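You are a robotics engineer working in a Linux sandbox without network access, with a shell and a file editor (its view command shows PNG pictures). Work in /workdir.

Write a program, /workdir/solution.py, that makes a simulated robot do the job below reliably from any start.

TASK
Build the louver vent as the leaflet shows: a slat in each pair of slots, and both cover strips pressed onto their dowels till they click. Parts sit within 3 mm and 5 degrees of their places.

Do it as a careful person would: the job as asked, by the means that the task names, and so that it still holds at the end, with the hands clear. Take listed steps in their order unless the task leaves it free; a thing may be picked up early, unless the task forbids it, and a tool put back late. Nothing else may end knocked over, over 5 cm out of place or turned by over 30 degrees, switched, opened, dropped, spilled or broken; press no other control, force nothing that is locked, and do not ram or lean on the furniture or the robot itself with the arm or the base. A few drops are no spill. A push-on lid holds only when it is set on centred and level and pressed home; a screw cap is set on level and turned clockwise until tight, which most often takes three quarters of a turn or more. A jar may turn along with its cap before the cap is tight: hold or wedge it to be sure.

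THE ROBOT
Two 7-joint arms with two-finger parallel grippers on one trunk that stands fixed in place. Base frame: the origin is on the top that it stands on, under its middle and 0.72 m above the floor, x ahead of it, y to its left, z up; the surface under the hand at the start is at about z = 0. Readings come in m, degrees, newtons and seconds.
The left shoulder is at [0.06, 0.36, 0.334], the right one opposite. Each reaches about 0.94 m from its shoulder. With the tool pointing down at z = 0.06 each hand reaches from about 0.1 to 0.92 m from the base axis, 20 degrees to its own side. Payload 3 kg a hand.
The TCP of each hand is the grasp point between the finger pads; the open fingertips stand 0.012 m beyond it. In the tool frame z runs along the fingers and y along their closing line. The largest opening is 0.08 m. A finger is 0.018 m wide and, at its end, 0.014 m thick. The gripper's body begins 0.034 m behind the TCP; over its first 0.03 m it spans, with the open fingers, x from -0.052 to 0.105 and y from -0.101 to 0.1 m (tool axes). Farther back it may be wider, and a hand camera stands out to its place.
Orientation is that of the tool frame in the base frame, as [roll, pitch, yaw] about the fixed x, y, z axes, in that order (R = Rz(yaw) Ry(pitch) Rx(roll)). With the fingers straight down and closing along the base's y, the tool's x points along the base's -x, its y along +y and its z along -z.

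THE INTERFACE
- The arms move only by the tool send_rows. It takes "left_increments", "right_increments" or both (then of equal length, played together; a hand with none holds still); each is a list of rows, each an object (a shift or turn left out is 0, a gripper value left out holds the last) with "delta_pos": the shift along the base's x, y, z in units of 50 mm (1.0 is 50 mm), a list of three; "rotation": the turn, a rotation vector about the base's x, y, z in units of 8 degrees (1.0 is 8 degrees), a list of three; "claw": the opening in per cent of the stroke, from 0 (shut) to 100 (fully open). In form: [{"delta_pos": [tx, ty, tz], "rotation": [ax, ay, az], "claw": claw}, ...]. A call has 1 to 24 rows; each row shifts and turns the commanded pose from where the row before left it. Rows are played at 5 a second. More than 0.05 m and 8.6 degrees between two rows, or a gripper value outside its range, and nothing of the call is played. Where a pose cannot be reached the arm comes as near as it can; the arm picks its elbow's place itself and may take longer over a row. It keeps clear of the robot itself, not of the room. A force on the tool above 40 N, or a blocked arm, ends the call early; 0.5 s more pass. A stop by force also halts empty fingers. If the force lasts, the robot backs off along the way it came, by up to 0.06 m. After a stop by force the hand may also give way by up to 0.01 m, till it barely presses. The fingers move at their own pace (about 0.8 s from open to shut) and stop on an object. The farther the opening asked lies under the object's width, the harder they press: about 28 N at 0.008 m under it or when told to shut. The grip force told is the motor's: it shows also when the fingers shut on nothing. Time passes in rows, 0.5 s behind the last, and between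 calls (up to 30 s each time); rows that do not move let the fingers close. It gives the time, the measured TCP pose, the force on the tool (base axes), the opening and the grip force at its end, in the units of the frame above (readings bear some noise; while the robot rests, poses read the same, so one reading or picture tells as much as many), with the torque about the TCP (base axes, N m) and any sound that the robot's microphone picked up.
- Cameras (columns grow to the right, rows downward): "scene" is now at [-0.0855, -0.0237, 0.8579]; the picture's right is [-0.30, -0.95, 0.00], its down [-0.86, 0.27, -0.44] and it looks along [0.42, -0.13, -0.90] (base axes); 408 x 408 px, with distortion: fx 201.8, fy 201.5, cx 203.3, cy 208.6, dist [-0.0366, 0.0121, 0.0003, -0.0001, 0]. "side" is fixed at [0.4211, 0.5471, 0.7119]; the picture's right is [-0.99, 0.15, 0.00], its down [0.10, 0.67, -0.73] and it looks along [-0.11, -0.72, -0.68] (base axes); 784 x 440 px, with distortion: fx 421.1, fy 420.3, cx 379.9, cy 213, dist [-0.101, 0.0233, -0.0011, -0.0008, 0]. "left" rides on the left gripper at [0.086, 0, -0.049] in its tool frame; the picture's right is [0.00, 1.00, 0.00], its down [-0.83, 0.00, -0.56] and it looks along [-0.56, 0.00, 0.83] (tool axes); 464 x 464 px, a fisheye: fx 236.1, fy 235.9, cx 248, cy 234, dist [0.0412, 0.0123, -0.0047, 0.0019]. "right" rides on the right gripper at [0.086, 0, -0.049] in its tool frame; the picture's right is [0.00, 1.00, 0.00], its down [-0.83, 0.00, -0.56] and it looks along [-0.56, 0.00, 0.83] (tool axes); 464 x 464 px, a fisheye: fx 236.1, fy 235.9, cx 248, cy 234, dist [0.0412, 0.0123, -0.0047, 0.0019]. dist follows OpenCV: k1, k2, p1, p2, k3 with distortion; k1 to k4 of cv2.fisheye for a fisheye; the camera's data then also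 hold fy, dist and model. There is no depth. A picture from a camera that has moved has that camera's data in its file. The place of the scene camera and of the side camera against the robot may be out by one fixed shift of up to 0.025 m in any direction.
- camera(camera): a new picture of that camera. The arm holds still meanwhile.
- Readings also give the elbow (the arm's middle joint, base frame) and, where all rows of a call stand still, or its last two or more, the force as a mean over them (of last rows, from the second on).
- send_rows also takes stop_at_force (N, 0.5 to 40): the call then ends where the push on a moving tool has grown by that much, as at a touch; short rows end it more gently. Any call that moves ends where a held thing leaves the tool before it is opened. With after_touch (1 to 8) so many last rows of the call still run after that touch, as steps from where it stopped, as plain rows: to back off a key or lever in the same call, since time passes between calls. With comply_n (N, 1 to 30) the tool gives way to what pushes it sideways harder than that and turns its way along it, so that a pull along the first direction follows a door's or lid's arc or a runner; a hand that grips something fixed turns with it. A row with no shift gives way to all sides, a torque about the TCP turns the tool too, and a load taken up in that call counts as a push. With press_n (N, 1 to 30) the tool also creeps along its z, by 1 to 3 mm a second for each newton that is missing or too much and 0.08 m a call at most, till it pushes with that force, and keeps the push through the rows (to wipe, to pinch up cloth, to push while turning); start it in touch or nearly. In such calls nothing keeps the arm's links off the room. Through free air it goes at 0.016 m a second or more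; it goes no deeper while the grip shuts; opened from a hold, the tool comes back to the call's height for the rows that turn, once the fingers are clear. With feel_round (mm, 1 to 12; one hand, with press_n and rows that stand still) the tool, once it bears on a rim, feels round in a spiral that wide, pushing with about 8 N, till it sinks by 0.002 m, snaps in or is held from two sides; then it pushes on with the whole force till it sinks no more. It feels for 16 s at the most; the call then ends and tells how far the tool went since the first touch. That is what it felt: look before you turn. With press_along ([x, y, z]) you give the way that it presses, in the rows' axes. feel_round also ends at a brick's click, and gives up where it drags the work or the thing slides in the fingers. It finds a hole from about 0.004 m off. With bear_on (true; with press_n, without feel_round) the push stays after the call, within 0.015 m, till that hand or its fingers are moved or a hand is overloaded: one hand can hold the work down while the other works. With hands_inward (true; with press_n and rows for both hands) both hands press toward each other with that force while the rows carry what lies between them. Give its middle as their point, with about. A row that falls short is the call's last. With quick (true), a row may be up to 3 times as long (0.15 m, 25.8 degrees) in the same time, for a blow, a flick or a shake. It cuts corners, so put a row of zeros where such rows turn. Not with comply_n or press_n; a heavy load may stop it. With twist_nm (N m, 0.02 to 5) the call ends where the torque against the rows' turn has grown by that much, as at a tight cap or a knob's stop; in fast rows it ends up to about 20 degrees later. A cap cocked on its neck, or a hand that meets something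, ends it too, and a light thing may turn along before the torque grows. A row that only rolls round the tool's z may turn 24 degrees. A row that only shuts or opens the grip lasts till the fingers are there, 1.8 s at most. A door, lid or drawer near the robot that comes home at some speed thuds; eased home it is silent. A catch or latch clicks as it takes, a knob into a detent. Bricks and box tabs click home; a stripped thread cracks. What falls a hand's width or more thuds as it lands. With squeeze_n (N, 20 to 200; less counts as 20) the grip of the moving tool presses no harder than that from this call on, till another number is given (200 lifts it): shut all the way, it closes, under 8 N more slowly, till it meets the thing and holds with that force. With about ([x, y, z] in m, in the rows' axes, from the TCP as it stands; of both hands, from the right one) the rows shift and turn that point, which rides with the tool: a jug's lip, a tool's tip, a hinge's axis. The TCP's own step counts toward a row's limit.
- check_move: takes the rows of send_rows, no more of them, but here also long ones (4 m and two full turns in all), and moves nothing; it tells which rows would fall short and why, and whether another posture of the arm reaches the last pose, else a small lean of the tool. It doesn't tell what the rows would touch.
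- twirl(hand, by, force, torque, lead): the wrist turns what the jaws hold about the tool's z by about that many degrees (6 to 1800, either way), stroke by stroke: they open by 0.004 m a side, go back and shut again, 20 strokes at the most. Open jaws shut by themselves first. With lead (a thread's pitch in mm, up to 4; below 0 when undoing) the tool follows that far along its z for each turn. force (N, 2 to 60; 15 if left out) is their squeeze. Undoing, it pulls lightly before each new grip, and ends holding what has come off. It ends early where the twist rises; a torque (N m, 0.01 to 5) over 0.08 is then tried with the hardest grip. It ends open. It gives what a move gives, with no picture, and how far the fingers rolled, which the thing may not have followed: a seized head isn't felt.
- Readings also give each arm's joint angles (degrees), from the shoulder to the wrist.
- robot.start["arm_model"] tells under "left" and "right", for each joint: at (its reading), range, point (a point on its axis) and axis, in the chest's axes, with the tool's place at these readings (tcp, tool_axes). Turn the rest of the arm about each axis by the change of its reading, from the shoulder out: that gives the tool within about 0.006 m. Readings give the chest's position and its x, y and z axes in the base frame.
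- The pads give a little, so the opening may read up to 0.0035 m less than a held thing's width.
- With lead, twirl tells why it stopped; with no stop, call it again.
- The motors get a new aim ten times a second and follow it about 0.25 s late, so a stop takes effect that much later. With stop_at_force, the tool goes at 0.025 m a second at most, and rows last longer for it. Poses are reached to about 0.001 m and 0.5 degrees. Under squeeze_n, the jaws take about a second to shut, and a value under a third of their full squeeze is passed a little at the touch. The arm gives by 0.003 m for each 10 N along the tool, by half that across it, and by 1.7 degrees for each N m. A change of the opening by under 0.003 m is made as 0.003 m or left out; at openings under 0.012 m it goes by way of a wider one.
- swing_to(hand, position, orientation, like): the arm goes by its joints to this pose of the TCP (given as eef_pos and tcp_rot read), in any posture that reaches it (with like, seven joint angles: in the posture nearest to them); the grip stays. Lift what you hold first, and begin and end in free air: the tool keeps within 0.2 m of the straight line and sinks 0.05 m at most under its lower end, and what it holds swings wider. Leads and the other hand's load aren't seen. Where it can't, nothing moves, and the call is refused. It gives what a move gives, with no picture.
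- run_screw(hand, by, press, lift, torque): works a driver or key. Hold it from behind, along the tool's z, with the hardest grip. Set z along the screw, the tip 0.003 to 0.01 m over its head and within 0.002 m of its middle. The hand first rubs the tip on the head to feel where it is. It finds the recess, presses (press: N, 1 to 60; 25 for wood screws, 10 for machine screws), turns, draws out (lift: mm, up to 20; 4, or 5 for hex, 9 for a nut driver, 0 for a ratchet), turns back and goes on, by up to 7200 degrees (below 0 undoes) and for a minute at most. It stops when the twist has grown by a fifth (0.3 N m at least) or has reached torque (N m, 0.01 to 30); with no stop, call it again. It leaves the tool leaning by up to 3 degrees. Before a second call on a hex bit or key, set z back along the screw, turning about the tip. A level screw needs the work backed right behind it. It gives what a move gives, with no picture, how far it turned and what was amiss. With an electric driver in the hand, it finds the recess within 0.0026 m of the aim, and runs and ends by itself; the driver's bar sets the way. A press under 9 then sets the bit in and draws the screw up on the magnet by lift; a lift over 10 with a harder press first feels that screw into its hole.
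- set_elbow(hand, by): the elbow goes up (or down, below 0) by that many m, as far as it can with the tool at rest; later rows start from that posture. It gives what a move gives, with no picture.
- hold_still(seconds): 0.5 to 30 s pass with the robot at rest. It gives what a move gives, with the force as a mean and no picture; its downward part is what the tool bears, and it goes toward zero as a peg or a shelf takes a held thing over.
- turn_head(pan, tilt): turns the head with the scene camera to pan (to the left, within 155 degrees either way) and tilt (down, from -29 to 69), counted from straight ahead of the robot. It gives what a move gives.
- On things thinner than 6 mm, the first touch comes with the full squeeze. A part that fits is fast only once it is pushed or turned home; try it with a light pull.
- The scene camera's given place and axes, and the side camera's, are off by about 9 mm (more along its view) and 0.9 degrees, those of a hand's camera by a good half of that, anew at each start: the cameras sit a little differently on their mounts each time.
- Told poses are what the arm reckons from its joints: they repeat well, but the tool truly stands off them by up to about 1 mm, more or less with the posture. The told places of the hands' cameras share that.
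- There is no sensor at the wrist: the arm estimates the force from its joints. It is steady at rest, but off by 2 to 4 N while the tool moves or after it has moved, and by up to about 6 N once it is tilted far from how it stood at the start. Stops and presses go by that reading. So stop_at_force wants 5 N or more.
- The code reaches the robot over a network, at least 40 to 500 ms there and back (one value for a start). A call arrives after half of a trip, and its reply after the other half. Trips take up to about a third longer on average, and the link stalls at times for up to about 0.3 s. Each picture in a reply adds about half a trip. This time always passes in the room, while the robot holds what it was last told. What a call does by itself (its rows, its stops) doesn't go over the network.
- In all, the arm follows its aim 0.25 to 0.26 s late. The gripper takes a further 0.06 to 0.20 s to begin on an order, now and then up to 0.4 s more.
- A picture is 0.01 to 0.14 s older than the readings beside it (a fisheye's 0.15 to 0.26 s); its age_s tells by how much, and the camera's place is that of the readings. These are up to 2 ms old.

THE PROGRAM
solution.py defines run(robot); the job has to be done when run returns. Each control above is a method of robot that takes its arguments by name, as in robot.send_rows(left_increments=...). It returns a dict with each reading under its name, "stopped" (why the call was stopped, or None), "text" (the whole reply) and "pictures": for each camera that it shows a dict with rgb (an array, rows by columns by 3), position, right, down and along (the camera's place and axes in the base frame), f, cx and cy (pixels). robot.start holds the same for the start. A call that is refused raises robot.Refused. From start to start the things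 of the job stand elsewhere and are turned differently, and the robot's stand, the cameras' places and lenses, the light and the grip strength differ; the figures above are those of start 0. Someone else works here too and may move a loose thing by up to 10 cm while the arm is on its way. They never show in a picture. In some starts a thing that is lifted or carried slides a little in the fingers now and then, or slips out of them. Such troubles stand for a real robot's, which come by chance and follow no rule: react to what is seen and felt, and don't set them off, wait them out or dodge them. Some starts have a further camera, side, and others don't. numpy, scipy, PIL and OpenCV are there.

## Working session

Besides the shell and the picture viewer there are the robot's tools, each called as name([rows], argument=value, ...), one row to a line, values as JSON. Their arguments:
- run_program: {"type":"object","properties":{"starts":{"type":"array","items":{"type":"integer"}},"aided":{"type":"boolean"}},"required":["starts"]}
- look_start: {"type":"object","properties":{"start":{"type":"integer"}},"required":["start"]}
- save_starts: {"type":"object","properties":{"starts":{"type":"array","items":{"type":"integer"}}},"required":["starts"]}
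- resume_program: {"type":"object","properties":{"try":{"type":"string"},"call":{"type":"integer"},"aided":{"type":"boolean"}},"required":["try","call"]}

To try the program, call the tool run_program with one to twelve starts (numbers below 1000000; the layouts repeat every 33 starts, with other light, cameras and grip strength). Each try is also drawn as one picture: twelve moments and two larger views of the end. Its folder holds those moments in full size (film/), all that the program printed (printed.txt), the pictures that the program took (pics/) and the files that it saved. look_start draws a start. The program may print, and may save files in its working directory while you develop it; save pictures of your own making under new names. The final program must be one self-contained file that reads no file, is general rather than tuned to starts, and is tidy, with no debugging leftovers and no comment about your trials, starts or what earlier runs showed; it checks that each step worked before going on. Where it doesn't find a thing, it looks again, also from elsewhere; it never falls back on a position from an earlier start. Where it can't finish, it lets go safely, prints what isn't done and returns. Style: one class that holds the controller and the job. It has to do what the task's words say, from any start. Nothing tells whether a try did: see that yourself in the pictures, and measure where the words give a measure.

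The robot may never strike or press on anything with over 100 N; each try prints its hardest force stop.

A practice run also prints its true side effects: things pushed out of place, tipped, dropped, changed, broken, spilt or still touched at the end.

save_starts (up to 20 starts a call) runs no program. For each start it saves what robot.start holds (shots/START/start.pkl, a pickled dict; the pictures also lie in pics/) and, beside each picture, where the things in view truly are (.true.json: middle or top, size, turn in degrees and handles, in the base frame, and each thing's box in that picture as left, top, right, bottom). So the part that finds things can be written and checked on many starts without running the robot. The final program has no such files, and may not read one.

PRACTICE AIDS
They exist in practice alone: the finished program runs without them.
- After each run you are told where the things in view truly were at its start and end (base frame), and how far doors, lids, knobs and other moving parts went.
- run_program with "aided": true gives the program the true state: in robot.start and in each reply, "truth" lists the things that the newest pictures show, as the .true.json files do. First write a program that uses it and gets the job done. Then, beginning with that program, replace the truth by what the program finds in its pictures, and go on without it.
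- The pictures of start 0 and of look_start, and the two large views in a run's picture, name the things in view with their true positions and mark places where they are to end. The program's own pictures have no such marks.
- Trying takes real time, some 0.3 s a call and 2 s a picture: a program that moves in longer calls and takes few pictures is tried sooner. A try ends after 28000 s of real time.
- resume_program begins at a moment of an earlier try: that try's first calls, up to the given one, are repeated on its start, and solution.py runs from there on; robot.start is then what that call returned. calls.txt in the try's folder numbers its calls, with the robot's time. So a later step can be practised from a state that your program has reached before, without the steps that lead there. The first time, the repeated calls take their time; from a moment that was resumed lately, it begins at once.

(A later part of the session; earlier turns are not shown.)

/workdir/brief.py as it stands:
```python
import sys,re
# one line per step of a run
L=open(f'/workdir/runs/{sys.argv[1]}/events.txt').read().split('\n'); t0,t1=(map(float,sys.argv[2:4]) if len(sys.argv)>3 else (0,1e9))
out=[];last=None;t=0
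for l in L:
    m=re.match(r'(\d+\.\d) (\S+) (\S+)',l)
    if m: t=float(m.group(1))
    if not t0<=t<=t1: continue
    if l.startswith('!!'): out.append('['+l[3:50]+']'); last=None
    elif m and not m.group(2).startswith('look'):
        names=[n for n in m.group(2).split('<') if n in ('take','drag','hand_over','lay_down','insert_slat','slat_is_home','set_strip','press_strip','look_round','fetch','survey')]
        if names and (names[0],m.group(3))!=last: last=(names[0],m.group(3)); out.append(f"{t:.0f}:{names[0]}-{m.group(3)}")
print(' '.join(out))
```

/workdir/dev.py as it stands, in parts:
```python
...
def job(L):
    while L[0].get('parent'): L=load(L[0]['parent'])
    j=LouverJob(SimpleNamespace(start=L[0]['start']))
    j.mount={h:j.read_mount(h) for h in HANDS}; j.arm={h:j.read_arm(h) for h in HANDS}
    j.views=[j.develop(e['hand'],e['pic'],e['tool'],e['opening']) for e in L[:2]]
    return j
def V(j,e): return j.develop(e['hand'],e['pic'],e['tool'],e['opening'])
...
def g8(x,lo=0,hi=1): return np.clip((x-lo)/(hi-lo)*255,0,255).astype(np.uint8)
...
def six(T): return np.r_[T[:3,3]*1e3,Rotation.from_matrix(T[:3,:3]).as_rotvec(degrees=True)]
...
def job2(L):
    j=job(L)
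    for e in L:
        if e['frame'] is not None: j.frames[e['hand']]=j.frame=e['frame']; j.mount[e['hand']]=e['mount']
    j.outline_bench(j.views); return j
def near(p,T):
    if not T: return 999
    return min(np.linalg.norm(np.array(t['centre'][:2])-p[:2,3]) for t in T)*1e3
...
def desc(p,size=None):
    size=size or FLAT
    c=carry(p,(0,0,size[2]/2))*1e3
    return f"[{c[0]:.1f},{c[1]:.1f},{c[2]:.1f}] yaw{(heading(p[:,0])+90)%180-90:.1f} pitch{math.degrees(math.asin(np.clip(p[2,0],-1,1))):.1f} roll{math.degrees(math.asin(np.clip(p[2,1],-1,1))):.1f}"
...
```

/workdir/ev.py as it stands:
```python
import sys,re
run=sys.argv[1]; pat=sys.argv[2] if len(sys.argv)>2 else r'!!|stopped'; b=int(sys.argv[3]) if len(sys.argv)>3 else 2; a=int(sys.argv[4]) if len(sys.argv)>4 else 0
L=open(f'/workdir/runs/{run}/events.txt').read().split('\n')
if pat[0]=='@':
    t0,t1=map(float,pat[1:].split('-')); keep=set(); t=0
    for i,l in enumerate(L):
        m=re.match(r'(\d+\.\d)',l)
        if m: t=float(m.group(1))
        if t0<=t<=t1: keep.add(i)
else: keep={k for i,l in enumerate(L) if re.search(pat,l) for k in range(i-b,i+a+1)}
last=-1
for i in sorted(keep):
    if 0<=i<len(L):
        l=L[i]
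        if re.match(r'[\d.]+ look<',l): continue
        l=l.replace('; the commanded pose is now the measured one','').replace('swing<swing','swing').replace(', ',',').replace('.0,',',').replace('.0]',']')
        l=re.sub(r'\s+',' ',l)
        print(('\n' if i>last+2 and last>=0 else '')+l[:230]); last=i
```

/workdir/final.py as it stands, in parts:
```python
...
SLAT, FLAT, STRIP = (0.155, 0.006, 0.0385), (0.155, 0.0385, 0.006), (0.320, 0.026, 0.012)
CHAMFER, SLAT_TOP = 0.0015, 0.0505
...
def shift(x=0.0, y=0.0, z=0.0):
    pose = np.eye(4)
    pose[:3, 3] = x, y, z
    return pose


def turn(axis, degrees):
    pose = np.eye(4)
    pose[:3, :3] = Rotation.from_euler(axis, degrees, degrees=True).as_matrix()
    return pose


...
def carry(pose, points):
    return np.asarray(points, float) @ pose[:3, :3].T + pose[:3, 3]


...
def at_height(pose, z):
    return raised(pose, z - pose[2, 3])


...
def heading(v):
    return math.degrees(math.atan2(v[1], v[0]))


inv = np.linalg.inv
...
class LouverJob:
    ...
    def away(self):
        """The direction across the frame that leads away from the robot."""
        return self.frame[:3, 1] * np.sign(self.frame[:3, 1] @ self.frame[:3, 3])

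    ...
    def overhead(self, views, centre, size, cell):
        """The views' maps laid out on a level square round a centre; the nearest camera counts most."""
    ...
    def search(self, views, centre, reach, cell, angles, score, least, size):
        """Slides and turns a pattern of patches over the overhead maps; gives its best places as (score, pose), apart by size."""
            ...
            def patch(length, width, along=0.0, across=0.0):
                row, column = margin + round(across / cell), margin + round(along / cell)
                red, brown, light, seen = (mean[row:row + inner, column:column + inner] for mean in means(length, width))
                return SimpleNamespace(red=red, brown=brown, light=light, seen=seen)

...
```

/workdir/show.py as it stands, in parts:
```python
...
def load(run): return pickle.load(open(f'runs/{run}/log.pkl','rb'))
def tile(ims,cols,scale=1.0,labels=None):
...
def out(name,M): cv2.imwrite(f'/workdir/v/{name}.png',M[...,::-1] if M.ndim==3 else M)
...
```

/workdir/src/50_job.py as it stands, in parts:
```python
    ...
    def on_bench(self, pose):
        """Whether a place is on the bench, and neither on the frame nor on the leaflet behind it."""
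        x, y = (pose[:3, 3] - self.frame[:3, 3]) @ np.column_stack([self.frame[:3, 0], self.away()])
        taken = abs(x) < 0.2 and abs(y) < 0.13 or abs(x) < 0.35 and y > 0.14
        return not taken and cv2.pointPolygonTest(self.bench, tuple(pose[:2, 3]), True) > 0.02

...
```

```bash
cd /workdir && for s in 12 14 17 8; do echo "== $s"; python3 brief.py 032_start$s; done; python3 ev.py 032_start12 @335-420 | head -70
```

```text
== 12
2:survey-l 4:survey-r 41:fetch-l 50:take-l 62:insert_slat-l 74:slat_is_home-l 76:fetch-l 80:take-l 96:insert_slat-l 108:slat_is_home-l 110:fetch-l 115:take-l 131:insert_slat-l 143:slat_is_home-l 145:fetch-l 153:take-l 168:insert_slat-l 179:slat_is_home-l 181:fetch-l 187:take-l 204:insert_slat-l 216:slat_is_home-l 218:fetch-l 227:take-l 244:insert_slat-l 256:slat_is_home-l 265:fetch-r 275:take-r 292:insert_slat-r 304:slat_is_home-r 306:fetch-r 312:take-r 329:insert_slat-r 342:slat_is_home-r 346:survey-r 349:fetch-l [locate_slat x] 360:survey-l 363:fetch-l [locate_slat x] 370:look_round-l [stray#52] 397:fetch-l [locate_slat x] 407:survey-l 410:fetch-l [locate_slat x] 418:look_round-l [stray#60] [drag] 443:look_round-l [stray#64] [drag] 467:look_round-l [stray#68] [drag] 492:look_round-l [stray#72] [drag] 516:look_round-l [stray#76] [drag] 542:look_round-l [stray#80] [drag] 567:look_round-l [stray#84] [drag] 593:look_round-l [stray#88] [drag] 619:look_round-l [stray#92] [drag] 643:look_round-l [stray#96] [drag] 668:look_round-l [stray#100] [drag] 693:look_round-l [stray#104 none] 721:survey-l 725:fetch-l [locate_slat x] 732:look_round-l [stray#111] [drag] 758:look_round-l [stray#115] [drag] 782:look_round-l [stray#119] [drag] 805:look_round-l [stray#123] [drag] 830:look_round-l [stray#127 none] 855:survey-l 859:fetch-l [locate_slat x] 869:survey-l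 881:look_round-l [stray#138 none] 910:survey-l 913:fetch-l [locate_slat x] 920:look_round-l [stray#145] 947:fetch-r 956:take-r [take x] 965:look_round-l [stray#149] [drag] 994:look_round-l
== 14
2:survey-l 4:survey-r 42:fetch-r 46:take-r 62:insert_slat-r [entered x] 72:insert_slat-r 76:lay_down-r 86:look_round-r [stray#16] 116:survey-r 120:fetch-r [locate_slat x] 129:survey-r 132:fetch-r 138:take-r 150:insert_slat-r [entered x] 159:insert_slat-r 163:lay_down-r 173:look_round-r [stray#28] 199:survey-r 203:fetch-r 208:take-r 220:insert_slat-r [entered x] 229:insert_slat-r 233:lay_down-r 243:look_round-r [stray#37] 271:survey-r 275:fetch-r 281:take-r 293:insert_slat-r [entered x] 303:insert_slat-r 306:lay_down-r 316:look_round-r [stray#46] 345:survey-r 349:fetch-r 354:take-r 366:insert_slat-r 375:slat_is_home-r 377:fetch-r 384:take-r 398:insert_slat-r 407:slat_is_home-r 409:fetch-r 415:take-r 429:insert_slat-r 441:slat_is_home-r 443:fetch-r 449:take-r 466:insert_slat-r 476:slat_is_home-r 479:fetch-r 485:take-r 502:insert_slat-r 513:slat_is_home-r 515:fetch-r 521:take-r 535:insert_slat-r 547:slat_is_home-r 549:fetch-r 555:take-r 574:insert_slat-r 586:slat_is_home-r 588:fetch-r 595:take-r 613:insert_slat-r 626:slat_is_home-r 628:fetch-r 635:take-r 649:insert_slat-r 659:slat_is_home-r 661:fetch-l 671:take-l [take x] 677:fetch-l [locate_strip x] 686:survey-l 689:fetch-l 695:take-l 708:set_strip-l 720:press_strip-l 732:fetch-l 738:take-l 753:set_strip-l 761:press_strip-l
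== 17
3:survey-l 5:survey-r 54:fetch-r 60:take-r 75:insert_slat-r 89:slat_is_home-r 92:fetch-r 99:take-r 114:insert_slat-r 130:slat_is_home-r 133:fetch-r 141:take-r 160:insert_slat-r 177:slat_is_home-r 180:fetch-r 188:take-r 204:insert_slat-r 220:slat_is_home-r 224:fetch-r 232:take-r 247:insert_slat-r 262:slat_is_home-r 265:fetch-r 273:take-r 289:insert_slat-r 306:slat_is_home-r 309:fetch-r 316:take-r 332:insert_slat-r 346:slat_is_home-r 349:fetch-r 357:take-r 378:insert_slat-r 394:slat_is_home-r 398:fetch-r 406:take-r 427:insert_slat-r 439:lay_down-r 450:look_round-l [stray#47] 480:survey-l 485:fetch-r [swing failed right [0.346 0.343 0.125]] [['it found no way there; nothing moved']] [travel x] 491:fetch-r [locate_slat x] 499:look_round-l [stray#56] 527:fetch-l 532:take-l [take x] 543:look_round-l [stray#60 none] 577:survey-l 582:fetch-r [locate_slat x] 590:look_round-l [stray#67] [drag] 619:drag-r 635:look_round-l [stray#71 none] 673:survey-l 678:fetch-r [locate_slat x] 687:look_round-r [swing failed right [0.375 0.34  0.22 ]] [['it found no way there; nothing moved']] [travel x] 692:look_round-r [stray#76 none] 704:survey-r 709:fetch-r [locate_slat x] 722:survey-r 727:fetch-r 736:take-r 751:insert_slat-r 765:slat_is_home-r 768:fetch-r 776:take-r [take x] 784:fetch-l 797:take-l 812:set_strip-l 829:press_strip-l 843:fetch-r [locate_strip x] 858:survey-r 864:fetch-r 872:take-r 886:set_strip-r 902:press_strip-r
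== 8
2:survey-l 5:survey-r 51:fetch-l 62:take-l 79:insert_slat-l 92:slat_is_home-l 96:fetch-l [locate_slat x] 106:survey-l 111:fetch-l 119:take-l 132:insert_slat-l 146:slat_is_home-l 149:fetch-l 157:take-l 177:insert_slat-l 194:slat_is_home-l 196:fetch-l 204:take-l 224:insert_slat-l 235:slat_is_home-l 247:fetch-l 254:take-l 270:insert_slat-l 286:slat_is_home-l 289:fetch-l 296:take-l 312:insert_slat-l 328:slat_is_home-l 331:fetch-l 340:take-l 355:insert_slat-l 371:slat_is_home-l 374:fetch-r 384:take-r 404:insert_slat-r 412:lay_down-r 424:look_round-r [stray#47] 448:survey-r 454:fetch-r 461:take-r 478:insert_slat-r 486:lay_down-r 498:look_round-r [stray#55] 523:survey-r 529:fetch-r 535:take-r 551:insert_slat-r 566:slat_is_home-r 568:fetch-r 578:take-r 598:insert_slat-r 612:slat_is_home-r 615:fetch-l 627:take-l [SLIP] [sweep x] 645:look_round-l [stray#70] [drag] 682:look_round-l [stray#74] 715:fetch-l 721:take-l 734:set_strip-l 755:lay_down-l 767:look_round-l [stray#82] 802:fetch-l 808:take-l 825:set_strip-l 842:press_strip-l 856:fetch-l 864:take-l 878:set_strip-l 895:press_strip-l
336.2 move<insert_slat<build_slats r [394.2,75.7,61.3] [148.9,0,-180] F=[-0.9,0.3,0.8] o=0.0051 q=[34,29,22,128,88,8,-35] 
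 entered: short [-0. -0.1 -0.4]
337.0 look#41 entered right
 fit n=112 met=0.89 [ 0.6 0. -0.1] [-0. 0.1 0. ]
 fit n=112 met=0.89 [-0. 0. 0.] [0. 0. 0.]
 end_shift [ 0.6 0. -0.3]
338.6 grip<insert_slat<build_slats r [394.2,75.4,61.1] [148.9,0,-180] F=[-1.1,-1.5,0] o=0.0125 q=[34,29,22,128,88,8,-35] 
339.3 insert_slat<build_slats<run r [394.2,75.4,61.1] [148.9,0,-180] F=[-1,-1.5,0] o=0.0125 q=[34,29,22,128,88,8,-35] 
340.5 move<insert_slat<build_slats r [393.8,63.9,82] [148.9,0,-180] F=[0.2,-0.3,-1] o=0.0121 q=[33,25,22,131,85,10,-32] 
341.6 move<slat_is_home<build_slats r [393.6,103.2,125.2] [149,-0.1,180] F=[-1.7,-0.1,-0.1] o=0.0121 q=[38,21,19,130,69,12,-12] 
342.4 look#42 slat_is_home right
 fit n=390 met=0.95 [-0.7 0.1 -0.3] [ 0.1 -0. -0. ]
345.6 swing<park<survey r [339.8,-360.3,500.3] [180,-20,179.9] F=[-0.1,0.5,-0.3] o=0.0121 q=[0,-35,0,125,0,110,0] 
346.4 look#43 survey left
347.2 look#44 survey right
349.3 grip<fetch<fetch_slat l [340.1,360,499.8] [180,-20.1,-179.9] F=[0.8,0.1,0.8] o=0.0261 q=[0,-35,0,125,0,110,0] 
352.2 swing<travel<fetch l [393.7,367.6,125.1] [179.9,-0.1,140.9] F=[-0.6,0.6,1.7] o=0.0261 q=[0,-10,-2,168,-1,22,-39] 
353.9 move<travel<fetch l [491.6,367.8,87.7] [180,-0.2,141] F=[0,0.2,1.5] o=0.0261 q=[1,10,-2,150,1,20,-40] 
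354.7 look#45 fetch left
!! locate_slat x
356.6 move<withdraw<park l [393.4,367.3,124.6] [179.8,0,141] F=[-0.2,1.3,-0.5] o=0.0261 q=[0,-10,-2,168,-1,21,-39] 
359.5 swing<park<survey l [339.6,359.9,500] [-179.9,-19.7,179.9] F=[0.8,-0.4,0.1] o=0.0261 q=[0,-36,0,125,0,110,0] 
360.2 look#46 survey left
361.1 look#47 survey right
362.8 grip<fetch<fetch_slat l [340,360,500.3] [-179.9,-19.8,179.9] F=[0.8,-0.4,0.3] o=0.0261 q=[0,-36,0,125,0,110,0] 
365.7 swing<travel<fetch l [394.2,354.6,124.7] [-179.9,-0.3,105] F=[-0.8,-0.2,0.1] o=0.0261 q=[4,-9,-3,168,-2,22,-73] 
367.2 move<travel<fetch l [468.2,355.1,87.1] [-180,-0.2,105.1] F=[0.1,0.4,1.3] o=0.0261 q=[4,8,-3,154,1,18,-75] 
368.0 look#48 fetch left
!! locate_slat x
369.7 move<withdraw<look_round l [393.9,354.5,125.4] [179.7,-0.1,105] F=[0.9,0.9,0.9] o=0.0261 q=[4,-10,-3,168,-2,21,-72] 
370.9 grip<look_round<find_stray l [394.1,354.5,125.3] [179.8,-0.2,105] F=[1.1,0.7,0.9] o=0.0796 q=[4,-10,-3,168,-2,21,-73] 
373.4 swing<travel<look_round l [393.8,353.6,220.1] [179.8,-20,-179.8] F=[-0.5,-1,0.2] o=0.0796 q=[1,-16,0,151,0,64,1] 
374.8 move<travel<look_round l [453.3,354.1,219.9] [179.9,-20,-179.9] F=[-1.9,2.6,1.2] o=0.0796 q=[1,-6,0,140,0,65,1] 
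375.5 look#49 look_round left
377.0 move<withdraw<travel l [393.6,353.7,219.6] [179.8,-19.9,-179.9] F=[-0.8,0.3,2.2] o=0.0796 q=[1,-16,0,151,0,64,1] 
378.2 swing<travel<look_round l [393.2,464.4,159.6] [-180,-20.1,-179.9] F=[-1.7,-1.6,0.2] o=0.0796 q=[-15,-5,-1,152,-6,54,-10] 
379.6 move<travel<look_round l [453.9,463.4,159.9] [179.9,-20,-179.9] F=[-0.6,0,1.4] o=0.0796 q=[-14,3,0,141,-6,56,-9] 
380.3 look#50 look_round left
381.8 move<withdraw<travel l [393.7,463.9,159.8] [179.9,-19.9,-179.9] F=[0.6,0.4,1] o=0.0796 q=[-14,-6,-1,152,-7,53,-10] 
383.0 swing<travel<look_round l [363.6,353.6,160] [179.7,-19.9,-179.9] F=[-0.3,0.6,0.4] o=0.0796 q=[1,-13,1,159,0,53,1] 
383.8 look#51 look_round left
385.8 swing<travel<look_round l [393.8,244.5,160] [179.9,-20,-179.9] F=[-1.2,-0.4,0] o=0.0796 q=[15,-5,2,151,7,54,12] 
387.3 move<travel<look_round l [453.7,244.6,160] [179.8,-20,-179.9] F=[0.7,1.5,0.1] o=0.0796 q=[14,4,1,140,6,56,11] 
388.1 look#52 look_round left
!! stray#52
396.9 grip<fetch<fetch_slat l [454.5,243.3,159.9] [179.8,-20,-179.9] F=[1.4,1.5,-0.5] o=0.0261 q=[14,4,1,140,6,56,11] 
398.3 move<withdraw<travel l [393.9,244.1,159.5] [179.9,-19.9,-179.9] F=[-0.4,0,1.1] o=0.0261 q=[15,-5,2,151,7,53,12] 
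400.0 swing<travel<fetch l [394.4,363.8,125] [-179.8,-6.1,144.2] F=[-0.7,0.5,1.5] o=0.0261 q=[2,-8,-2,165,-8,29,-29] 
401.8 move<travel<fetch l [501.4,364.8,88.1] [180,-5.9,143.8] F=[0.5,-0.2,0.5] o=0.0261 q=[2,12,-2,145,-7,27,-30] 
402.5 look#53 fetch left
!! locate_slat x
404.4 move<withdraw<park l [393.5,364.2,125.3] [179.9,-5.8,143.8] F=[-0.3,-0.4,1.5] o=0.0261 q=[1,-8,-2,165,-8,28,-29] 
407.1 swing<park<survey l [339.9,360.3,500] [180,-19.6,-179.8] F=[-0.8,-0.2,0.9] o=0.0261 q=[-1,-36,0,125,0,110,0] 
407.9 look#54 survey left
408.7 look#55 survey right
410.3 grip<fetch<fetch_slat l [340.2,360.2,499.8] [180,-19.7,-179.9] F=[-0.7,-0.3,0.8] o=0.0261 q=[-1,-36,0,125,0,110,0] 
413.2 swing<travel<fetch l [393.6,362.9,125.6] [179.8,0.1,141] F=[-0.5,0.1,1.2] o=0.0261 q=[2,-10,-3,168,-2,21,-38] 
414.9 move<travel<fetch l [484.7,362.9,88] [179.9,0,141.1] F=[-0.3,-0.4,0.1] o=0.0261 q=[3,10,-3,152,1,19,-40] 
415.7 look#56 fetch left
!! locate_slat x
417.6 move<withdraw<look_round l [394,362.9,125.5] [179.7,0.2,141.1] F=[1.3,0.6,0] o=0.0261 q=[2,-10,-3,168,-2,21,-38] 
419.0 grip<look_round<find_stray l [394.1,362.9,125.1] [179.9,0,141.1] F=[0.5,0.6,-0.6] o=0.0796 q=[2,-10,-3,168,-2,21,-38] 
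```

```bash
cd /workdir && cat show.py | head -40; cat > q1.py <<'E'
from dev import *
run=sys.argv[1]; L=load(run); j=job2(L)
ims=[]
for k in map(int,sys.argv[2:]):
    e=L[k]; v=V(j,e); ims.append(v.rgb.astype(np.uint8))
    print(k,e['tag'],e['hand'],np.round(e['tool'][:3,3],3), 'slats',[desc(s,SLAT) for s in e['world']['slats']])
print('grooves',[desc(s,SLAT) for s in e['world']['grooves']])
for t in L[0]['start']['truth']: print(t['name'],np.round(np.array(t['centre'])*1e3),t['yaw'])
out(tile(ims,3))
E
python3 q1.py 032_start12 0 43 45 48 49 53
```

```text
import sys,pickle,cv2,numpy as np
def load(run): return pickle.load(open(f'runs/{run}/log.pkl','rb'))
def tile(ims,cols,scale=1.0,labels=None):
    h=max(i.shape[0] for i in ims); w=max(i.shape[1] for i in ims)
    h2,w2=int(h*scale),int(w*scale)
    rows=(len(ims)+cols-1)//cols
    M=np.zeros((rows*h2,cols*w2,3),np.uint8)
    for k,i in enumerate(ims):
        if i.ndim==2: i=np.dstack([i]*3)
        i=cv2.resize(i,(int(i.shape[1]*scale),int(i.shape[0]*scale)),interpolation=cv2.INTER_CUBIC if scale>1 else cv2.INTER_AREA)
        r,c=divmod(k,cols); M[r*h2:r*h2+i.shape[0],c*w2:c*w2+i.shape[1]]=i
        cv2.putText(M,str(labels[k] if labels else k),(c*w2+3,r*h2+14),0,0.5,(0,255,0),1)
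    return M
def out(name,M): cv2.imwrite(f'/workdir/v/{name}.png',M[...,::-1] if M.ndim==3 else M)
if __name__=='__main__':
    L=load(sys.argv[1]); idx=eval(sys.argv[2]); idx=[i for i in idx if i<len(L)]
    flip=len(sys.argv)>5
    out('a',tile([np.ascontiguousarray(L[i]['pic']['rgb'][::-1,::-1]) if flip else L[i]['pic']['rgb'] for i in idx],int(sys.argv[3]),float(sys.argv[4]),[f"{i} {L[i]['tag']}" for i in idx]))
0 survey left [0.34 0.36 0.5 ] slats []
43 survey left [0.34 0.36 0.5 ] slats []
45 fetch left [0.49 0.37 0.09] slats []
48 fetch left [0.47 0.35 0.09] slats ['[493.2,370.2,31.3] yaw-36.0 pitch0.0 roll0.0']
49 look_round left [0.45 0.35 0.22] slats ['[493.2,370.2,31.3] yaw-36.0 pitch0.0 roll0.0']
53 fetch left [0.5  0.36 0.09] slats []
grooves ['[496.5,-392.2,31.2] yaw33.0 pitch0.0 roll0.0', '[475.3,-359.4,31.2] yaw33.0 pitch0.0 roll0.0', '[454.8,-328.0,31.2] yaw33.0 pitch0.0 roll0.0', '[433.6,-295.3,31.2] yaw33.0 pitch0.0 roll0.0', '[411.5,-261.3,31.2] yaw33.0 pitch0.0 roll0.0', '[515.0,354.8,31.2] yaw33.0 pitch0.0 roll0.0', '[495.8,387.0,31.2] yaw33.0 pitch0.0 roll0.0', '[475.8,420.6,31.2] yaw33.0 pitch0.0 roll0.0']
louver slat [477. 421.  31.] -57.0
louver slat [498. 387.  31.] -57.0
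louver slat [520. 353.  31.] -57.0
louver slat [541. 320.  31.] -57.0
louver slat [ 410. -261.   31.] -57.0
louver slat [ 432. -294.   31.] -57.0
louver slat [ 454. -327.   31.] -57.0
louver slat [ 476. -361.   31.] -57.0
louver slat [ 498. -394.   31.] -57.0
cover strip [127.  45.   6.] 73.0
cover strip [225.  -1.   6.] -90.0
slat stand [ 454. -327.   12.] 33.0
slat stand [509. 370.  12.] 33.0
leaflet [668. -14. 133.] -89.0
spring clamp [701. 486.  12.] -98.0
folding rule [ 680. -450.   17.] -80.0Traceback (most recent call last):
  File "/workdir/q1.py", line 9, in <module>
    out(tile(ims,3))
    ~~~^^^^^^^^^^^^^
TypeError: out() missing 1 required positional argument: 'M'
```

```bash
cd /workdir && sed -i "s/out(tile(ims,3))/out('a',tile(ims,3))/" q1.py && python3 q1.py 032_start12 0 43 45 48 49 53 >/dev/null
```

```text
(no output)
```

View /workdir/v/a.png

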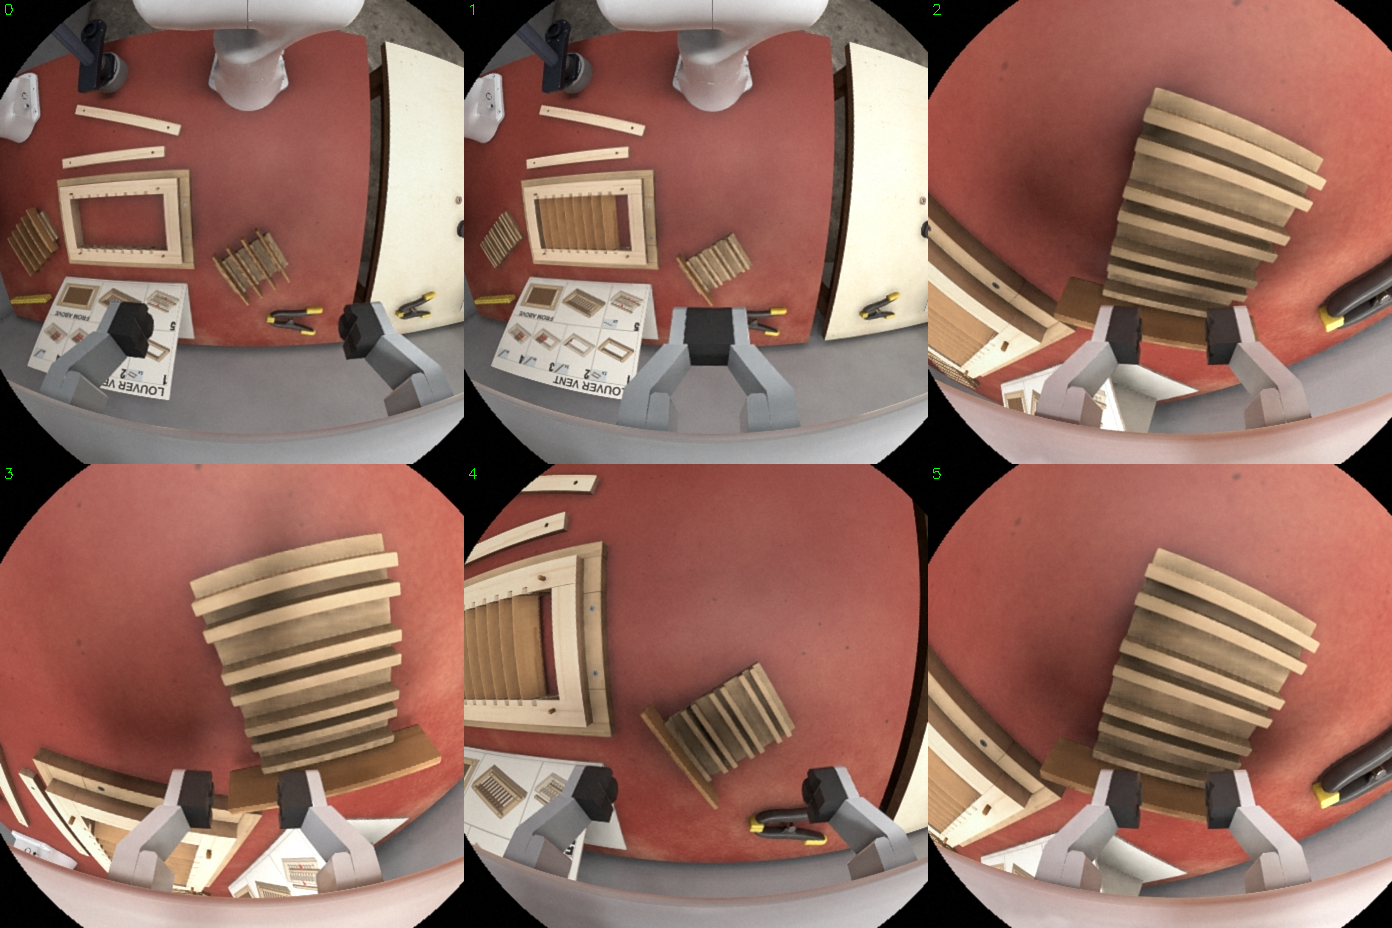

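```bash
cd /workdir && ls shots | wc -l && ls shots | head -50 | tr '\n' ' ' && cat > q2.py <<'E'
from dev import *
import json
for s in sorted(map(int,os.listdir('shots'))):
    T={}
    for f in glob.glob(f'shots/{s}/**/*.true.json',recursive=True):
        d=json.load(open(f))
        d=d if isinstance(d,list) else d.get('things',d)
        for t in d: T[(t['name'],tuple(np.round(t['centre'],2)))]=t
    T=list(T.values())
    fr=[t for t in T if t['name']=='louver frame'][0]
    F=shift(*fr['centre'][:2])@turn('z',fr['yaw']); aw=F[:3,1]*np.sign(F[:3,1]@F[:3,3])
    loc=lambda t:((np.array(t['centre'])-F[:3,3])@np.column_stack([F[:3,0],aw])*1e3).round().astype(int).tolist()
    lf=[t for t in T if t['name']=='leaflet']
    sl=[loc(t) for t in T if t['name']=='louver slat']
    print(s,'leaf',[(loc(t),np.round(np.array(t['size'])*1e3).astype(int).tolist(),round((t['yaw']-fr['yaw']+90)%180-90)) for t in lf],'n',len(sl),'far slats',[p for p in sl if p[1]>100], 'strips',[loc(t) for t in T if t['name']=='cover strip' and loc(t)[1]>50])
E
python3 q2.py
```

```text
33
0 1 10 11 12 13 14 15 16 17 18 19 2 20 21 22 23 24 25 26 27 28 29 3 30 31 32 4 5 6 7 8 9 0 leaf [([-13, 257], [420, 193, 265], -3)] n 9 far slats [] strips []
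1 leaf [([-129, 247], [420, 193, 265], 0)] n 9 far slats [] strips []Traceback (most recent call last):
  File "/workdir/q2.py", line 10, in <module>
    fr=[t for t in T if t['name']=='louver frame'][0]
       ~~~~~~~~~~~~~~~~~~~~~~~~~~~~~~~~~~~~~~~~~~~^^^
IndexError: list index out of range
```

```bash
cd /workdir && python3 - <<'E'
s=open('q2.py').read()
s=s.replace("fr=[t for t in T if t['name']=='louver frame'][0]","fr=[t for t in T if 'frame' in t['name']]\n    if not fr: print(s,{t['name'] for t in T}); continue\n    fr=fr[0]")
open('q2.py','w').write(s)
E
python3 q2.py; python3 -c "
import pickle; d=pickle.load(open('/workdir/lay.pkl','rb')); print(type(d), len(d))"
```

```text
0 leaf [([-13, 257], [420, 193, 265], -3)] n 9 far slats [] strips []
1 leaf [([-129, 247], [420, 193, 265], 0)] n 9 far slats [] strips []
2 {'spring clamp', 'cover strip', 'slat stand', 'louver slat', 'folding rule', 'leaflet'}
3 leaf [([-14, 251], [420, 193, 265], 1)] n 9 far slats [] strips []
4 leaf [([-77, 242], [420, 193, 265], 2)] n 9 far slats [] strips []
5 leaf [([111, 261], [420, 193, 265], 5)] n 9 far slats [] strips []
6 leaf [([88, 278], [420, 193, 265], -1)] n 9 far slats [] strips []
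7 leaf [([44, 249], [420, 193, 265], 2)] n 9 far slats [] strips []
8 leaf [([5, 252], [420, 193, 265], 3)] n 9 far slats [] strips []
9 leaf [([-20, 269], [420, 193, 265], -2)] n 9 far slats [] strips []
10 leaf [([-1, 256], [420, 193, 265], -4)] n 9 far slats [[305, 110]] strips []
11 leaf [([-64, 244], [420, 193, 265], 3)] n 9 far slats [] strips []
12 {'cover strip', 'folding rule', 'slat stand', 'louver slat', 'spring clamp', 'leaflet'}
13 leaf [([-44, 248], [420, 193, 265], -3)] n 9 far slats [] strips []
14 leaf [([-29, 265], [420, 193, 265], -5)] n 9 far slats [] strips []
15 leaf [([-45, 240], [420, 193, 265], 0)] n 9 far slats [] strips []
16 leaf [([-6, 259], [420, 193, 265], -3)] n 9 far slats [[433, 104]] strips []
17 leaf [([81, 258], [420, 193, 265], -4)] n 9 far slats [] strips []
18 leaf [([97, 255], [420, 193, 265], 1)] n 9 far slats [[-361, 123], [-322, 112], [-284, 101]] strips []
19 leaf [([15, 256], [420, 193, 265], 4)] n 9 far slats [[-323, 113], [-291, 138]] strips []
20 leaf [([-20, 256], [420, 193, 265], 1)] n 9 far slats [] strips []
21 leaf [([-28, 259], [420, 193, 265], -1)] n 9 far slats [] strips []
22 leaf [([-37, 278], [420, 193, 265], -1)] n 9 far slats [] strips []
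23 leaf [([-61, 256], [420, 193, 265], 7)] n 9 far slats [[299, 107]] strips []
24 leaf [([45, 247], [420, 193, 265], 1)] n 9 far slats [[-421, 130], [-387, 110]] strips []
25 leaf [([30, 271], [420, 193, 265], 2)] n 9 far slats [] strips []
26 leaf [([92, 247], [420, 193, 265], -5)] n 9 far slats [] strips []
27 leaf [([-89, 268], [420, 193, 265], 3)] n 9 far slats [] strips []
28 leaf [([43, 255], [420, 193, 265], 1)] n 9 far slats [] strips []
29 leaf [([-73, 259], [420, 193, 265], 3)] n 9 far slats [] strips []
30 leaf [([-65, 241], [420, 193, 265], 1)] n 9 far slats [[348, 115], [380, 138], [413, 162]] strips []
31 leaf [([-55, 244], [420, 193, 265], 1)] n 9 far slats [] strips []
32 leaf [([-26, 276], [420, 193, 265], 0)] n 9 far slats [[-423, 105]] strips []
<class 'dict'> 33
```

```bash
cd /workdir && ls runs | tr '\n' ' ' && cat > q3.py <<'E'
from dev import *
seen={}
for r in sorted(os.listdir('runs')):
    if not os.path.exists(f'runs/{r}/log.pkl') or int(r[:3])<20: continue
    s=int(r.split('start')[1])
    try: L=load(r)
    except Exception: continue
    if not L or L[0].get('parent') or L[0]['tag']!='survey' or not L[0]['start'].get('truth'): continue
    fr=[e['frame'] for e in L if e['frame'] is not None]
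    if not fr: continue
    e0=dict(L[0]); e0.pop('trail',None)
    seen[s]=([e0,L[1]],{e['hand']:(e['frame'],e['mount']) for e in L[:14] if e['frame'] is not None})
pickle.dump(seen,open('surveys.pkl','wb')); print(sorted(seen))
E
python3 q3.py
```

```text
003_start0 004_start0 005_start0 006_start0 007_start0 008_start0 009_start0 010_start0 011_start0 012_start1 012_start16 012_start2 012_start28 012_start3 012_start4 012_start5 012_start7 013_start1 014_start16 015_start0 016_start1 016_start13 016_start16 016_start28 016_start3 016_start7 017_start1 017_start3 018_start10 018_start13 018_start23 018_start9 019_start10 019_start30 019_start9 020_start1 020_start3 021_start1 021_start3 022_start1 022_start10 023_start10 023_start28 023_start30 023_start9 024_start9 025_start9 026_start9 027_start9 028_start9 029_start10 029_start28 029_start3 030_start28 031_start28 032_start11 032_start12 032_start14 032_start17 032_start2 032_start6 032_start61 032_start8 [1, 2, 3, 6, 8, 9, 10, 11, 12, 14, 17, 28, 30, 61]
```

```bash
cd /workdir && cat > q4.py <<'E'
from dev import *
S=pickle.load(open('surveys.pkl','rb'))
def score(patch):
    def paper(p): return (1-p.red)*(1-p.brown)*np.clip(p.light-lv+1.0,0,1.5)
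    thirds=[paper(patch(0.14,0.02,along,0.012))-paper(patch(0.14,0.008,along,-0.008)) for along in (-0.14,0,0.14)]
    ends=[paper(patch(0.02,0.02,s*0.195,0.012))-paper(patch(0.02,0.02,s*0.228,0.012)) for s in (-1,1)]
    return np.mean(thirds,axis=0)+np.mean(ends,axis=0)
ims=[]
for s,(L,F) in sorted(S.items()):
    j=job(L)
    for h,(f,m) in F.items(): j.frame=j.frames[h]=f; j.mount[h]=m
    lv=np.median(j.views[0].light)
    t=[t for t in L[0]['start']['truth'] if t['name']=='leaflet'][0]
    ahead=shift(*j.frame[:3,3])@turn('z',heading(j.away()))
    t0=time.time()
    f=j.search(j.views,carry(ahead,(0.16,0,0.005)),0.17,0.004,heading(j.away())-90+np.arange(-9,10,1.5),score,0.1,(0.42,0.2))
    P=shift(*t['centre'][:2])@turn('z',t['yaw']); 
    if P[:3,1]@j.away()<0: P=P@turn('z',180)
    P=P@shift(0,-0.0965)
    print(s,[(round(v,2),six(inv(P)@p)[[0,1,5]].round()) for v,p in f],round(time.time()-t0,2))
    M=j.overhead(j.views,carry(ahead,(0.16,0,0.005)),161,0.004)
    ims.append(g8((1-M[...,0])*(1-M[...,1])*np.clip(M[...,2]-lv+1,0,1.5),0,1.5))
out('a',tile(ims,7,1.2))
E
python3 q4.py
```

```text
1 [(2.6, array([ 2., -2., -0.]))] 0.04
2 [(2.32, array([ 2., -9., -2.]))] 0.04
3 [(2.27, array([  1., -11.,   2.]))] 0.04
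6 [(2.52, array([ 1., -2.,  1.]))] 0.04
8 [(2.53, array([-3.,  1.,  0.]))] 0.04
9 [(2.55, array([ 8., -1.,  2.]))] 0.04
10 [(2.63, array([ 1., -3.,  1.]))] 0.04
11 [(2.2, array([-2., -2., -1.]))] 0.04
12 [(2.54, array([-4., -5., -2.]))] 0.04
14 [(2.63, array([ 2., -2.,  0.]))] 0.04
17 [(2.43, array([ 6., -6.,  1.]))] 0.04
28 [(2.36, array([-5., -4., -1.]))] 0.04
30 [(2.4, array([-1., -2.,  1.]))] 0.04
61 [(2.23, array([-0., -4., -1.]))] 0.04
```

View /workdir/v/a.png

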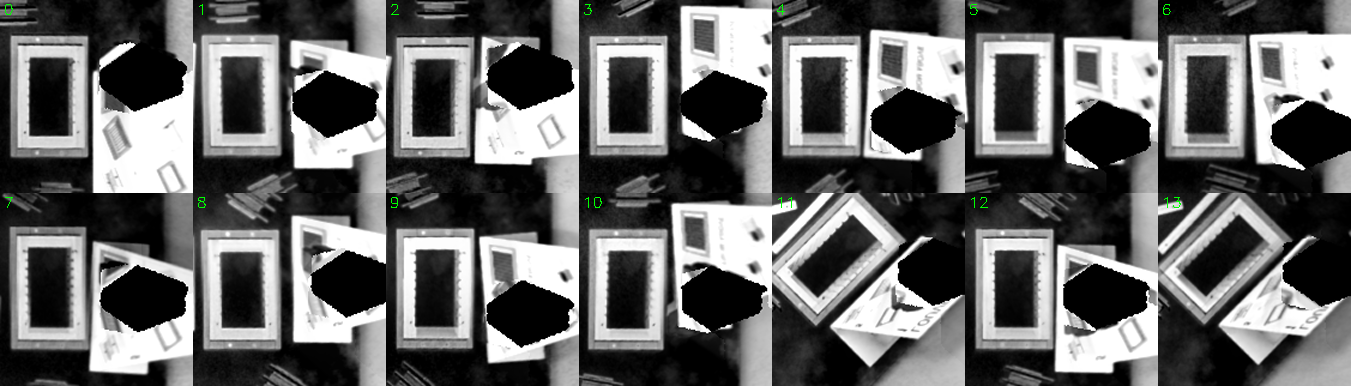

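```bash
cd /workdir && cat > q5.py <<'E'
from dev import *
for run in sys.argv[1:]:
    L=load(run); j=job2(L); n=0
    for k,e in enumerate(L):
        if e['tag']=='survey' and e['hand']=='right' and n<4:
            n+=1
            views=[V(j,L[k-1]),V(j,e)]
            T={tuple(np.round(t['centre'],2)):t for x in (L[k-1],e) for t in x['truth'] if t['name']=='louver slat' and t['centre'][2]>0.025}
            T=list(T.values())
            stands=j.search(views,(0.35,0,0.035),0.7,0.008,range(0,180,15),j.stand_score,0.15,(0.14,0.14))
            o=[]
            for sv,st in stands[:4]:
                f=j.search(views,at_height(st,SLAT_TOP)[:3,3],0.15,0.0015,range(0,180,3),j.slat_score,0.35,(0.13,0.025))
                o.append(f"[{sv:.2f}{'' if j.on_bench(st) else 'X'}] "+' '.join(f"{v:.2f}/{near(p,T):.0f}" for v,p in f[:7]))
            print(run[4:],k,len(T),' '.join(o))
E
python3 q5.py 032_start12 032_start14 032_start17 032_start8 032_start11 029_start10 029_start28
```

```text
start12 1 9 [0.44] 0.72/6 0.70/5 0.65/3 0.62/3 0.57/3 [0.43] 0.92/6 0.87/8 0.81/5 0.69/4 [0.19X]  [0.18X] 0.91/7
start12 44 1 [0.75X] 0.59/404 0.57/367 0.55/317 0.54/427 0.53/313 0.48/277 0.37/454 [0.38]  [0.36] 0.83/7 0.43/69 0.40/85 0.37/71 [0.28X] 
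start12 47 1 [0.76X] 0.61/404 0.58/368 0.55/427 0.53/276 0.53/312 0.52/316 0.46/342 [0.38]  [0.37] 0.89/5 0.43/69 0.43/81 0.38/72 [0.28X] 
start12 55 1 [0.75X] 0.59/402 0.57/365 0.57/428 0.54/315 0.53/279 0.53/317 0.47/378 [0.38]  [0.37] 0.89/5 0.44/71 0.40/69 0.37/86 [0.28X] 
start14 1 9 [0.44] 1.03/5 0.99/5 0.94/5 0.74/4 0.41/88 [0.42] 0.79/2 0.78/2 0.71/2 0.60/2 0.58/3 [0.29X]  [0.22X] 1.05/291 0.88/388 0.37/344
start14 18 9 [0.44] 0.81/3 0.76/3 0.73/2 0.62/3 0.60/1 [0.43] 1.05/6 1.02/6 0.94/4 0.75/3 0.42/89 [0.30X]  [0.22X] 1.00/294 0.78/386
start14 21 9 [0.44] 1.04/5 0.99/7 0.94/5 0.76/2 0.46/89 [0.43] 0.81/4 0.79/4 0.73/3 0.61/1 0.60/3 [0.30X] 0.42/301 [0.22X] 1.02/304 0.80/386 0.42/345
start14 30 9 [0.45] 0.81/4 0.78/4 0.71/4 0.61/3 0.57/3 [0.44] 1.07/5 1.01/5 0.99/5 0.75/2 0.38/89 [0.29X]  [0.22X] 1.02/306 0.76/385
start17 1 9 [0.46] 0.76/6 0.68/4 0.67/4 0.67/4 0.63/4 [0.38] 0.80/3 0.72/2 0.68/1 0.62/0 [0.29X]  [0.26X] 0.60/369 0.57/273
start17 49 1 [0.75X] 0.60/526 0.55/475 0.54/445 0.54/509 0.49/379 0.47/504 0.43/456 [0.39]  [0.34] 0.61/1 0.43/58 0.41/59 0.36/68 [0.27X] 0.50/715
start17 51 1 [0.77X] 0.60/494 0.59/527 0.57/448 0.54/488 0.51/378 0.47/408 0.38/483 [0.40] 0.36/782 [0.35] 0.66/1 0.43/58 0.38/63 0.38/69 [0.28X] 0.52/714
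start17 62 1 [0.76X] 0.56/449 0.56/486 0.55/529 0.52/415 0.49/390 0.42/437 0.35/564 [0.39] 0.37/781 [0.35] 0.63/1 0.43/63 0.38/63 [0.27X] 0.46/715
start8 1 9 [0.44] 0.82/5 0.73/4 0.61/0 0.54/2 0.52/23 0.52/23 0.40/47 [0.40] 0.65/9 0.58/7 0.55/6 0.49/5 [0.33X]  [0.27X] 0.80/412 0.38/535
start8 16 8 [0.45] 0.81/6 0.71/4 0.62/1 0.51/1 [0.41] 0.61/6 0.52/6 0.51/10 0.48/5 [0.33X]  [0.25X] 0.77/417 0.42/536
start8 49 2 [0.73X] 0.77/401 0.75/324 0.73/351 0.45/292 0.35/432 [0.40] 0.90/4 0.78/4 0.43/50 0.38/31 [0.36]  [0.32X] 
start8 57 2 [0.73X] 0.75/324 0.74/398 0.72/353 0.63/359 0.56/373 0.45/293 [0.41] 0.87/4 0.71/4 0.48/48 0.39/33 [0.36]  [0.33X] 
start11 1 9 [0.43] 0.92/6 0.86/4 0.77/3 0.72/2 0.66/1 [0.40] 0.69/5 0.63/6 0.59/4 0.53/2 [0.22X] 0.68/348 [0.21] 1.61/268
start10 1 9 [0.54] 0.88/7 0.79/5 0.74/6 0.73/6 [0.44] 0.79/2 0.70/5 0.60/8 0.56/4 0.45/3 [0.28X] 0.57/303 0.37/304 [0.26X] 
start10 47 6 [0.61X] 0.56/317 0.40/294 0.39/343 [0.55] 0.88/6 0.81/6 0.79/6 0.79/4 [0.42] 0.84/6 0.66/6 0.46/73 0.45/64 0.35/42 [0.29X] 0.51/305 0.40/301
start10 54 6 [0.62X] 0.62/319 0.37/292 0.36/341 0.36/222 [0.55] 0.88/6 0.83/5 0.80/6 0.75/6 [0.43] 0.72/6 0.70/5 0.47/81 0.45/44 0.44/66 [0.28X] 0.47/301 0.42/299
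start10 96 4 [0.74X] 0.77/348 0.67/340 0.44/333 0.38/348 0.37/289 [0.47] 0.78/4 0.75/5 0.36/37 [0.45] 0.73/8 0.70/4 0.47/63 0.43/73 [0.27X] 0.55/305 0.42/296
start28 1 9 [0.61] 0.85/9 0.83/9 0.81/11 0.80/9 0.80/10 [0.43] 0.81/9 0.75/9 0.59/8 0.47/6 [0.24X] 1.06/371 0.84/471 0.37/432 [0.16] 
start28 90 7 [0.59] 0.63/11 0.63/10 0.48/23 0.45/32 0.41/69 [0.42] 0.86/10 0.73/10 0.57/7 0.50/5 [0.38X] 0.37/46 0.36/200 [0.27X] 0.98/371 0.82/471
start28 111 4 [0.68X] 0.65/232 0.55/252 0.47/279 0.36/237 [0.56] 0.59/11 0.48/9 0.46/31 0.45/33 0.45/57 [0.34] 0.55/9 0.49/3 [0.29X] 0.96/369 0.80/470
start28 114 4 [0.68X] 0.68/232 0.55/223 [0.55] 0.60/11 0.44/31 0.43/7 0.43/33 0.42/57 [0.34] 0.56/7 0.48/5 [0.27X] 0.91/370 0.79/470
```

```bash
cd /workdir && cat > q6.py <<'E'
from dev import *
for run in sys.argv[1:]:
    L=load(run); j=job2(L); n=0
    for k,e in enumerate(L):
        if e['tag']=='look_round' and abs(e['tool'][2,3]-0.22)<0.01 and n<5:
            views=[V(j,e)]
            T=[t for t in e['truth'] if t['name']=='louver slat' and t['centre'][2]>0.025]
            St=[t for t in e['truth'] if t['name']=='slat stand' and np.linalg.norm(np.array(t['centre'][:2])-e['tool'][:2,3])<0.15]
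            for st in St:
                n+=1
                f=j.search(views,(*st['centre'][:2],SLAT_TOP),0.13,0.0015,range(0,180,3),j.slat_score,0.3,(0.13,0.025))
                print(run[4:],k,sum(np.linalg.norm(np.array(t['centre'][:2])-st['centre'][:2])<0.12 for t in T),' '.join(f"{v:.2f}/{near(p,T):.0f}" for v,p in f[:7]))
E
python3 q6.py 032_start12 032_start14 032_start17 032_start8  029_start10 029_start28 029_start3; grep -B4 'locate_slat x' runs/032_start{8,14,17}/events.txt | grep -E 'look#|fit' | cut -c1-150
```

```text
start12 49 1 1.09/4 0.56/47 0.46/66 0.37/44 0.36/76
start12 57 1 1.09/3 0.55/47 0.48/67 0.37/45 0.33/77
start12 61 1 1.07/4 0.48/47 0.43/65 0.36/76 0.32/48
start12 65 1 1.09/5 0.48/49 0.43/65 0.34/76 0.32/48
start12 69 1 1.08/4 0.48/47 0.44/65 0.36/44 0.34/76
start14 13 5 1.20/2 1.13/3 1.12/5 1.12/4 1.06/1
start14 25 5 1.20/2 1.16/3 1.13/4 1.13/5 1.05/1
start14 34 5 1.22/2 1.14/3 1.13/4 1.11/5 1.05/1
start14 43 5 1.19/2 1.16/3 1.12/5 1.12/4 1.03/1
start17 44 1 1.13/1 0.52/57 0.33/71 0.32/69
start17 53 1 1.10/2 0.48/52 0.35/64
start17 64 1 1.08/2 0.45/54 0.33/66
start8 44 2 1.21/1 1.15/2 0.63/167 0.48/57 0.41/31 0.36/107
start8 52 2 1.19/2 1.11/1 0.53/57 0.42/168 0.40/54 0.39/28 0.36/108
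start10 15 3 1.05/4 1.04/4 0.78/7 0.71/83 0.66/42 0.63/25 0.50/60
start10 19 3 1.09/4 0.98/4 0.94/4 0.67/23 0.60/97 0.30/92
start10 42 4 1.41/1 1.27/1 1.27/2 1.19/2 0.40/79
start10 49 4 1.36/1 1.26/1 1.22/2 1.18/2 0.39/79
start10 68 2 1.24/3 1.13/3 0.63/143 0.51/105 0.50/38 0.49/57 0.30/86
start28 21 4 1.14/4 1.05/4 0.98/5 0.48/7
start28 25 4 1.17/2 1.15/4 1.07/4 0.48/3
start28 33 4 1.21/5 1.06/4 1.01/5 0.53/5
start28 37 4 1.15/4 1.05/4 1.00/5 0.62/8 0.35/74
start28 41 4 1.13/5 1.02/4 0.99/5 0.59/7 0.38/74
runs/032_start8/events.txt-100.2 look#14 fetch left
runs/032_start14/events.txt-124.8 look#19 fetch right
runs/032_start17/events.txt-496.8 look#52 fetch right
runs/032_start17/events.txt-      fit n=124 met=0.22 [3.6 0.4 0. ] [ 0.   0.  -0.3]
runs/032_start17/events.txt-      fit n=124 met=0.14 [ 0.3 -0.4 -0. ] [0.  0.  0.1]
runs/032_start17/events.txt-      fit n=124 met=0.15 [-0.7 -0.2  0. ] [0.  0.  0.1]
runs/032_start17/events.txt-588.5 look#63 fetch right
runs/032_start17/events.txt-684.6 look#74 fetch right
runs/032_start17/events.txt-      fit n=124 met=0.20 [-0.2 -0.5 -0. ] [ 0.  -0.  -0.1]
runs/032_start17/events.txt-      fit n=124 met=0.08 [ 0.8 -0.5  0. ] [0.  0.  0.5]
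runs/032_start17/events.txt-      fit n=124 met=0.16 [-4.8 -0.5 -0. ] [ 0.  -0.   0.6]
runs/032_start17/events.txt-715.7 look#79 fetch right
```

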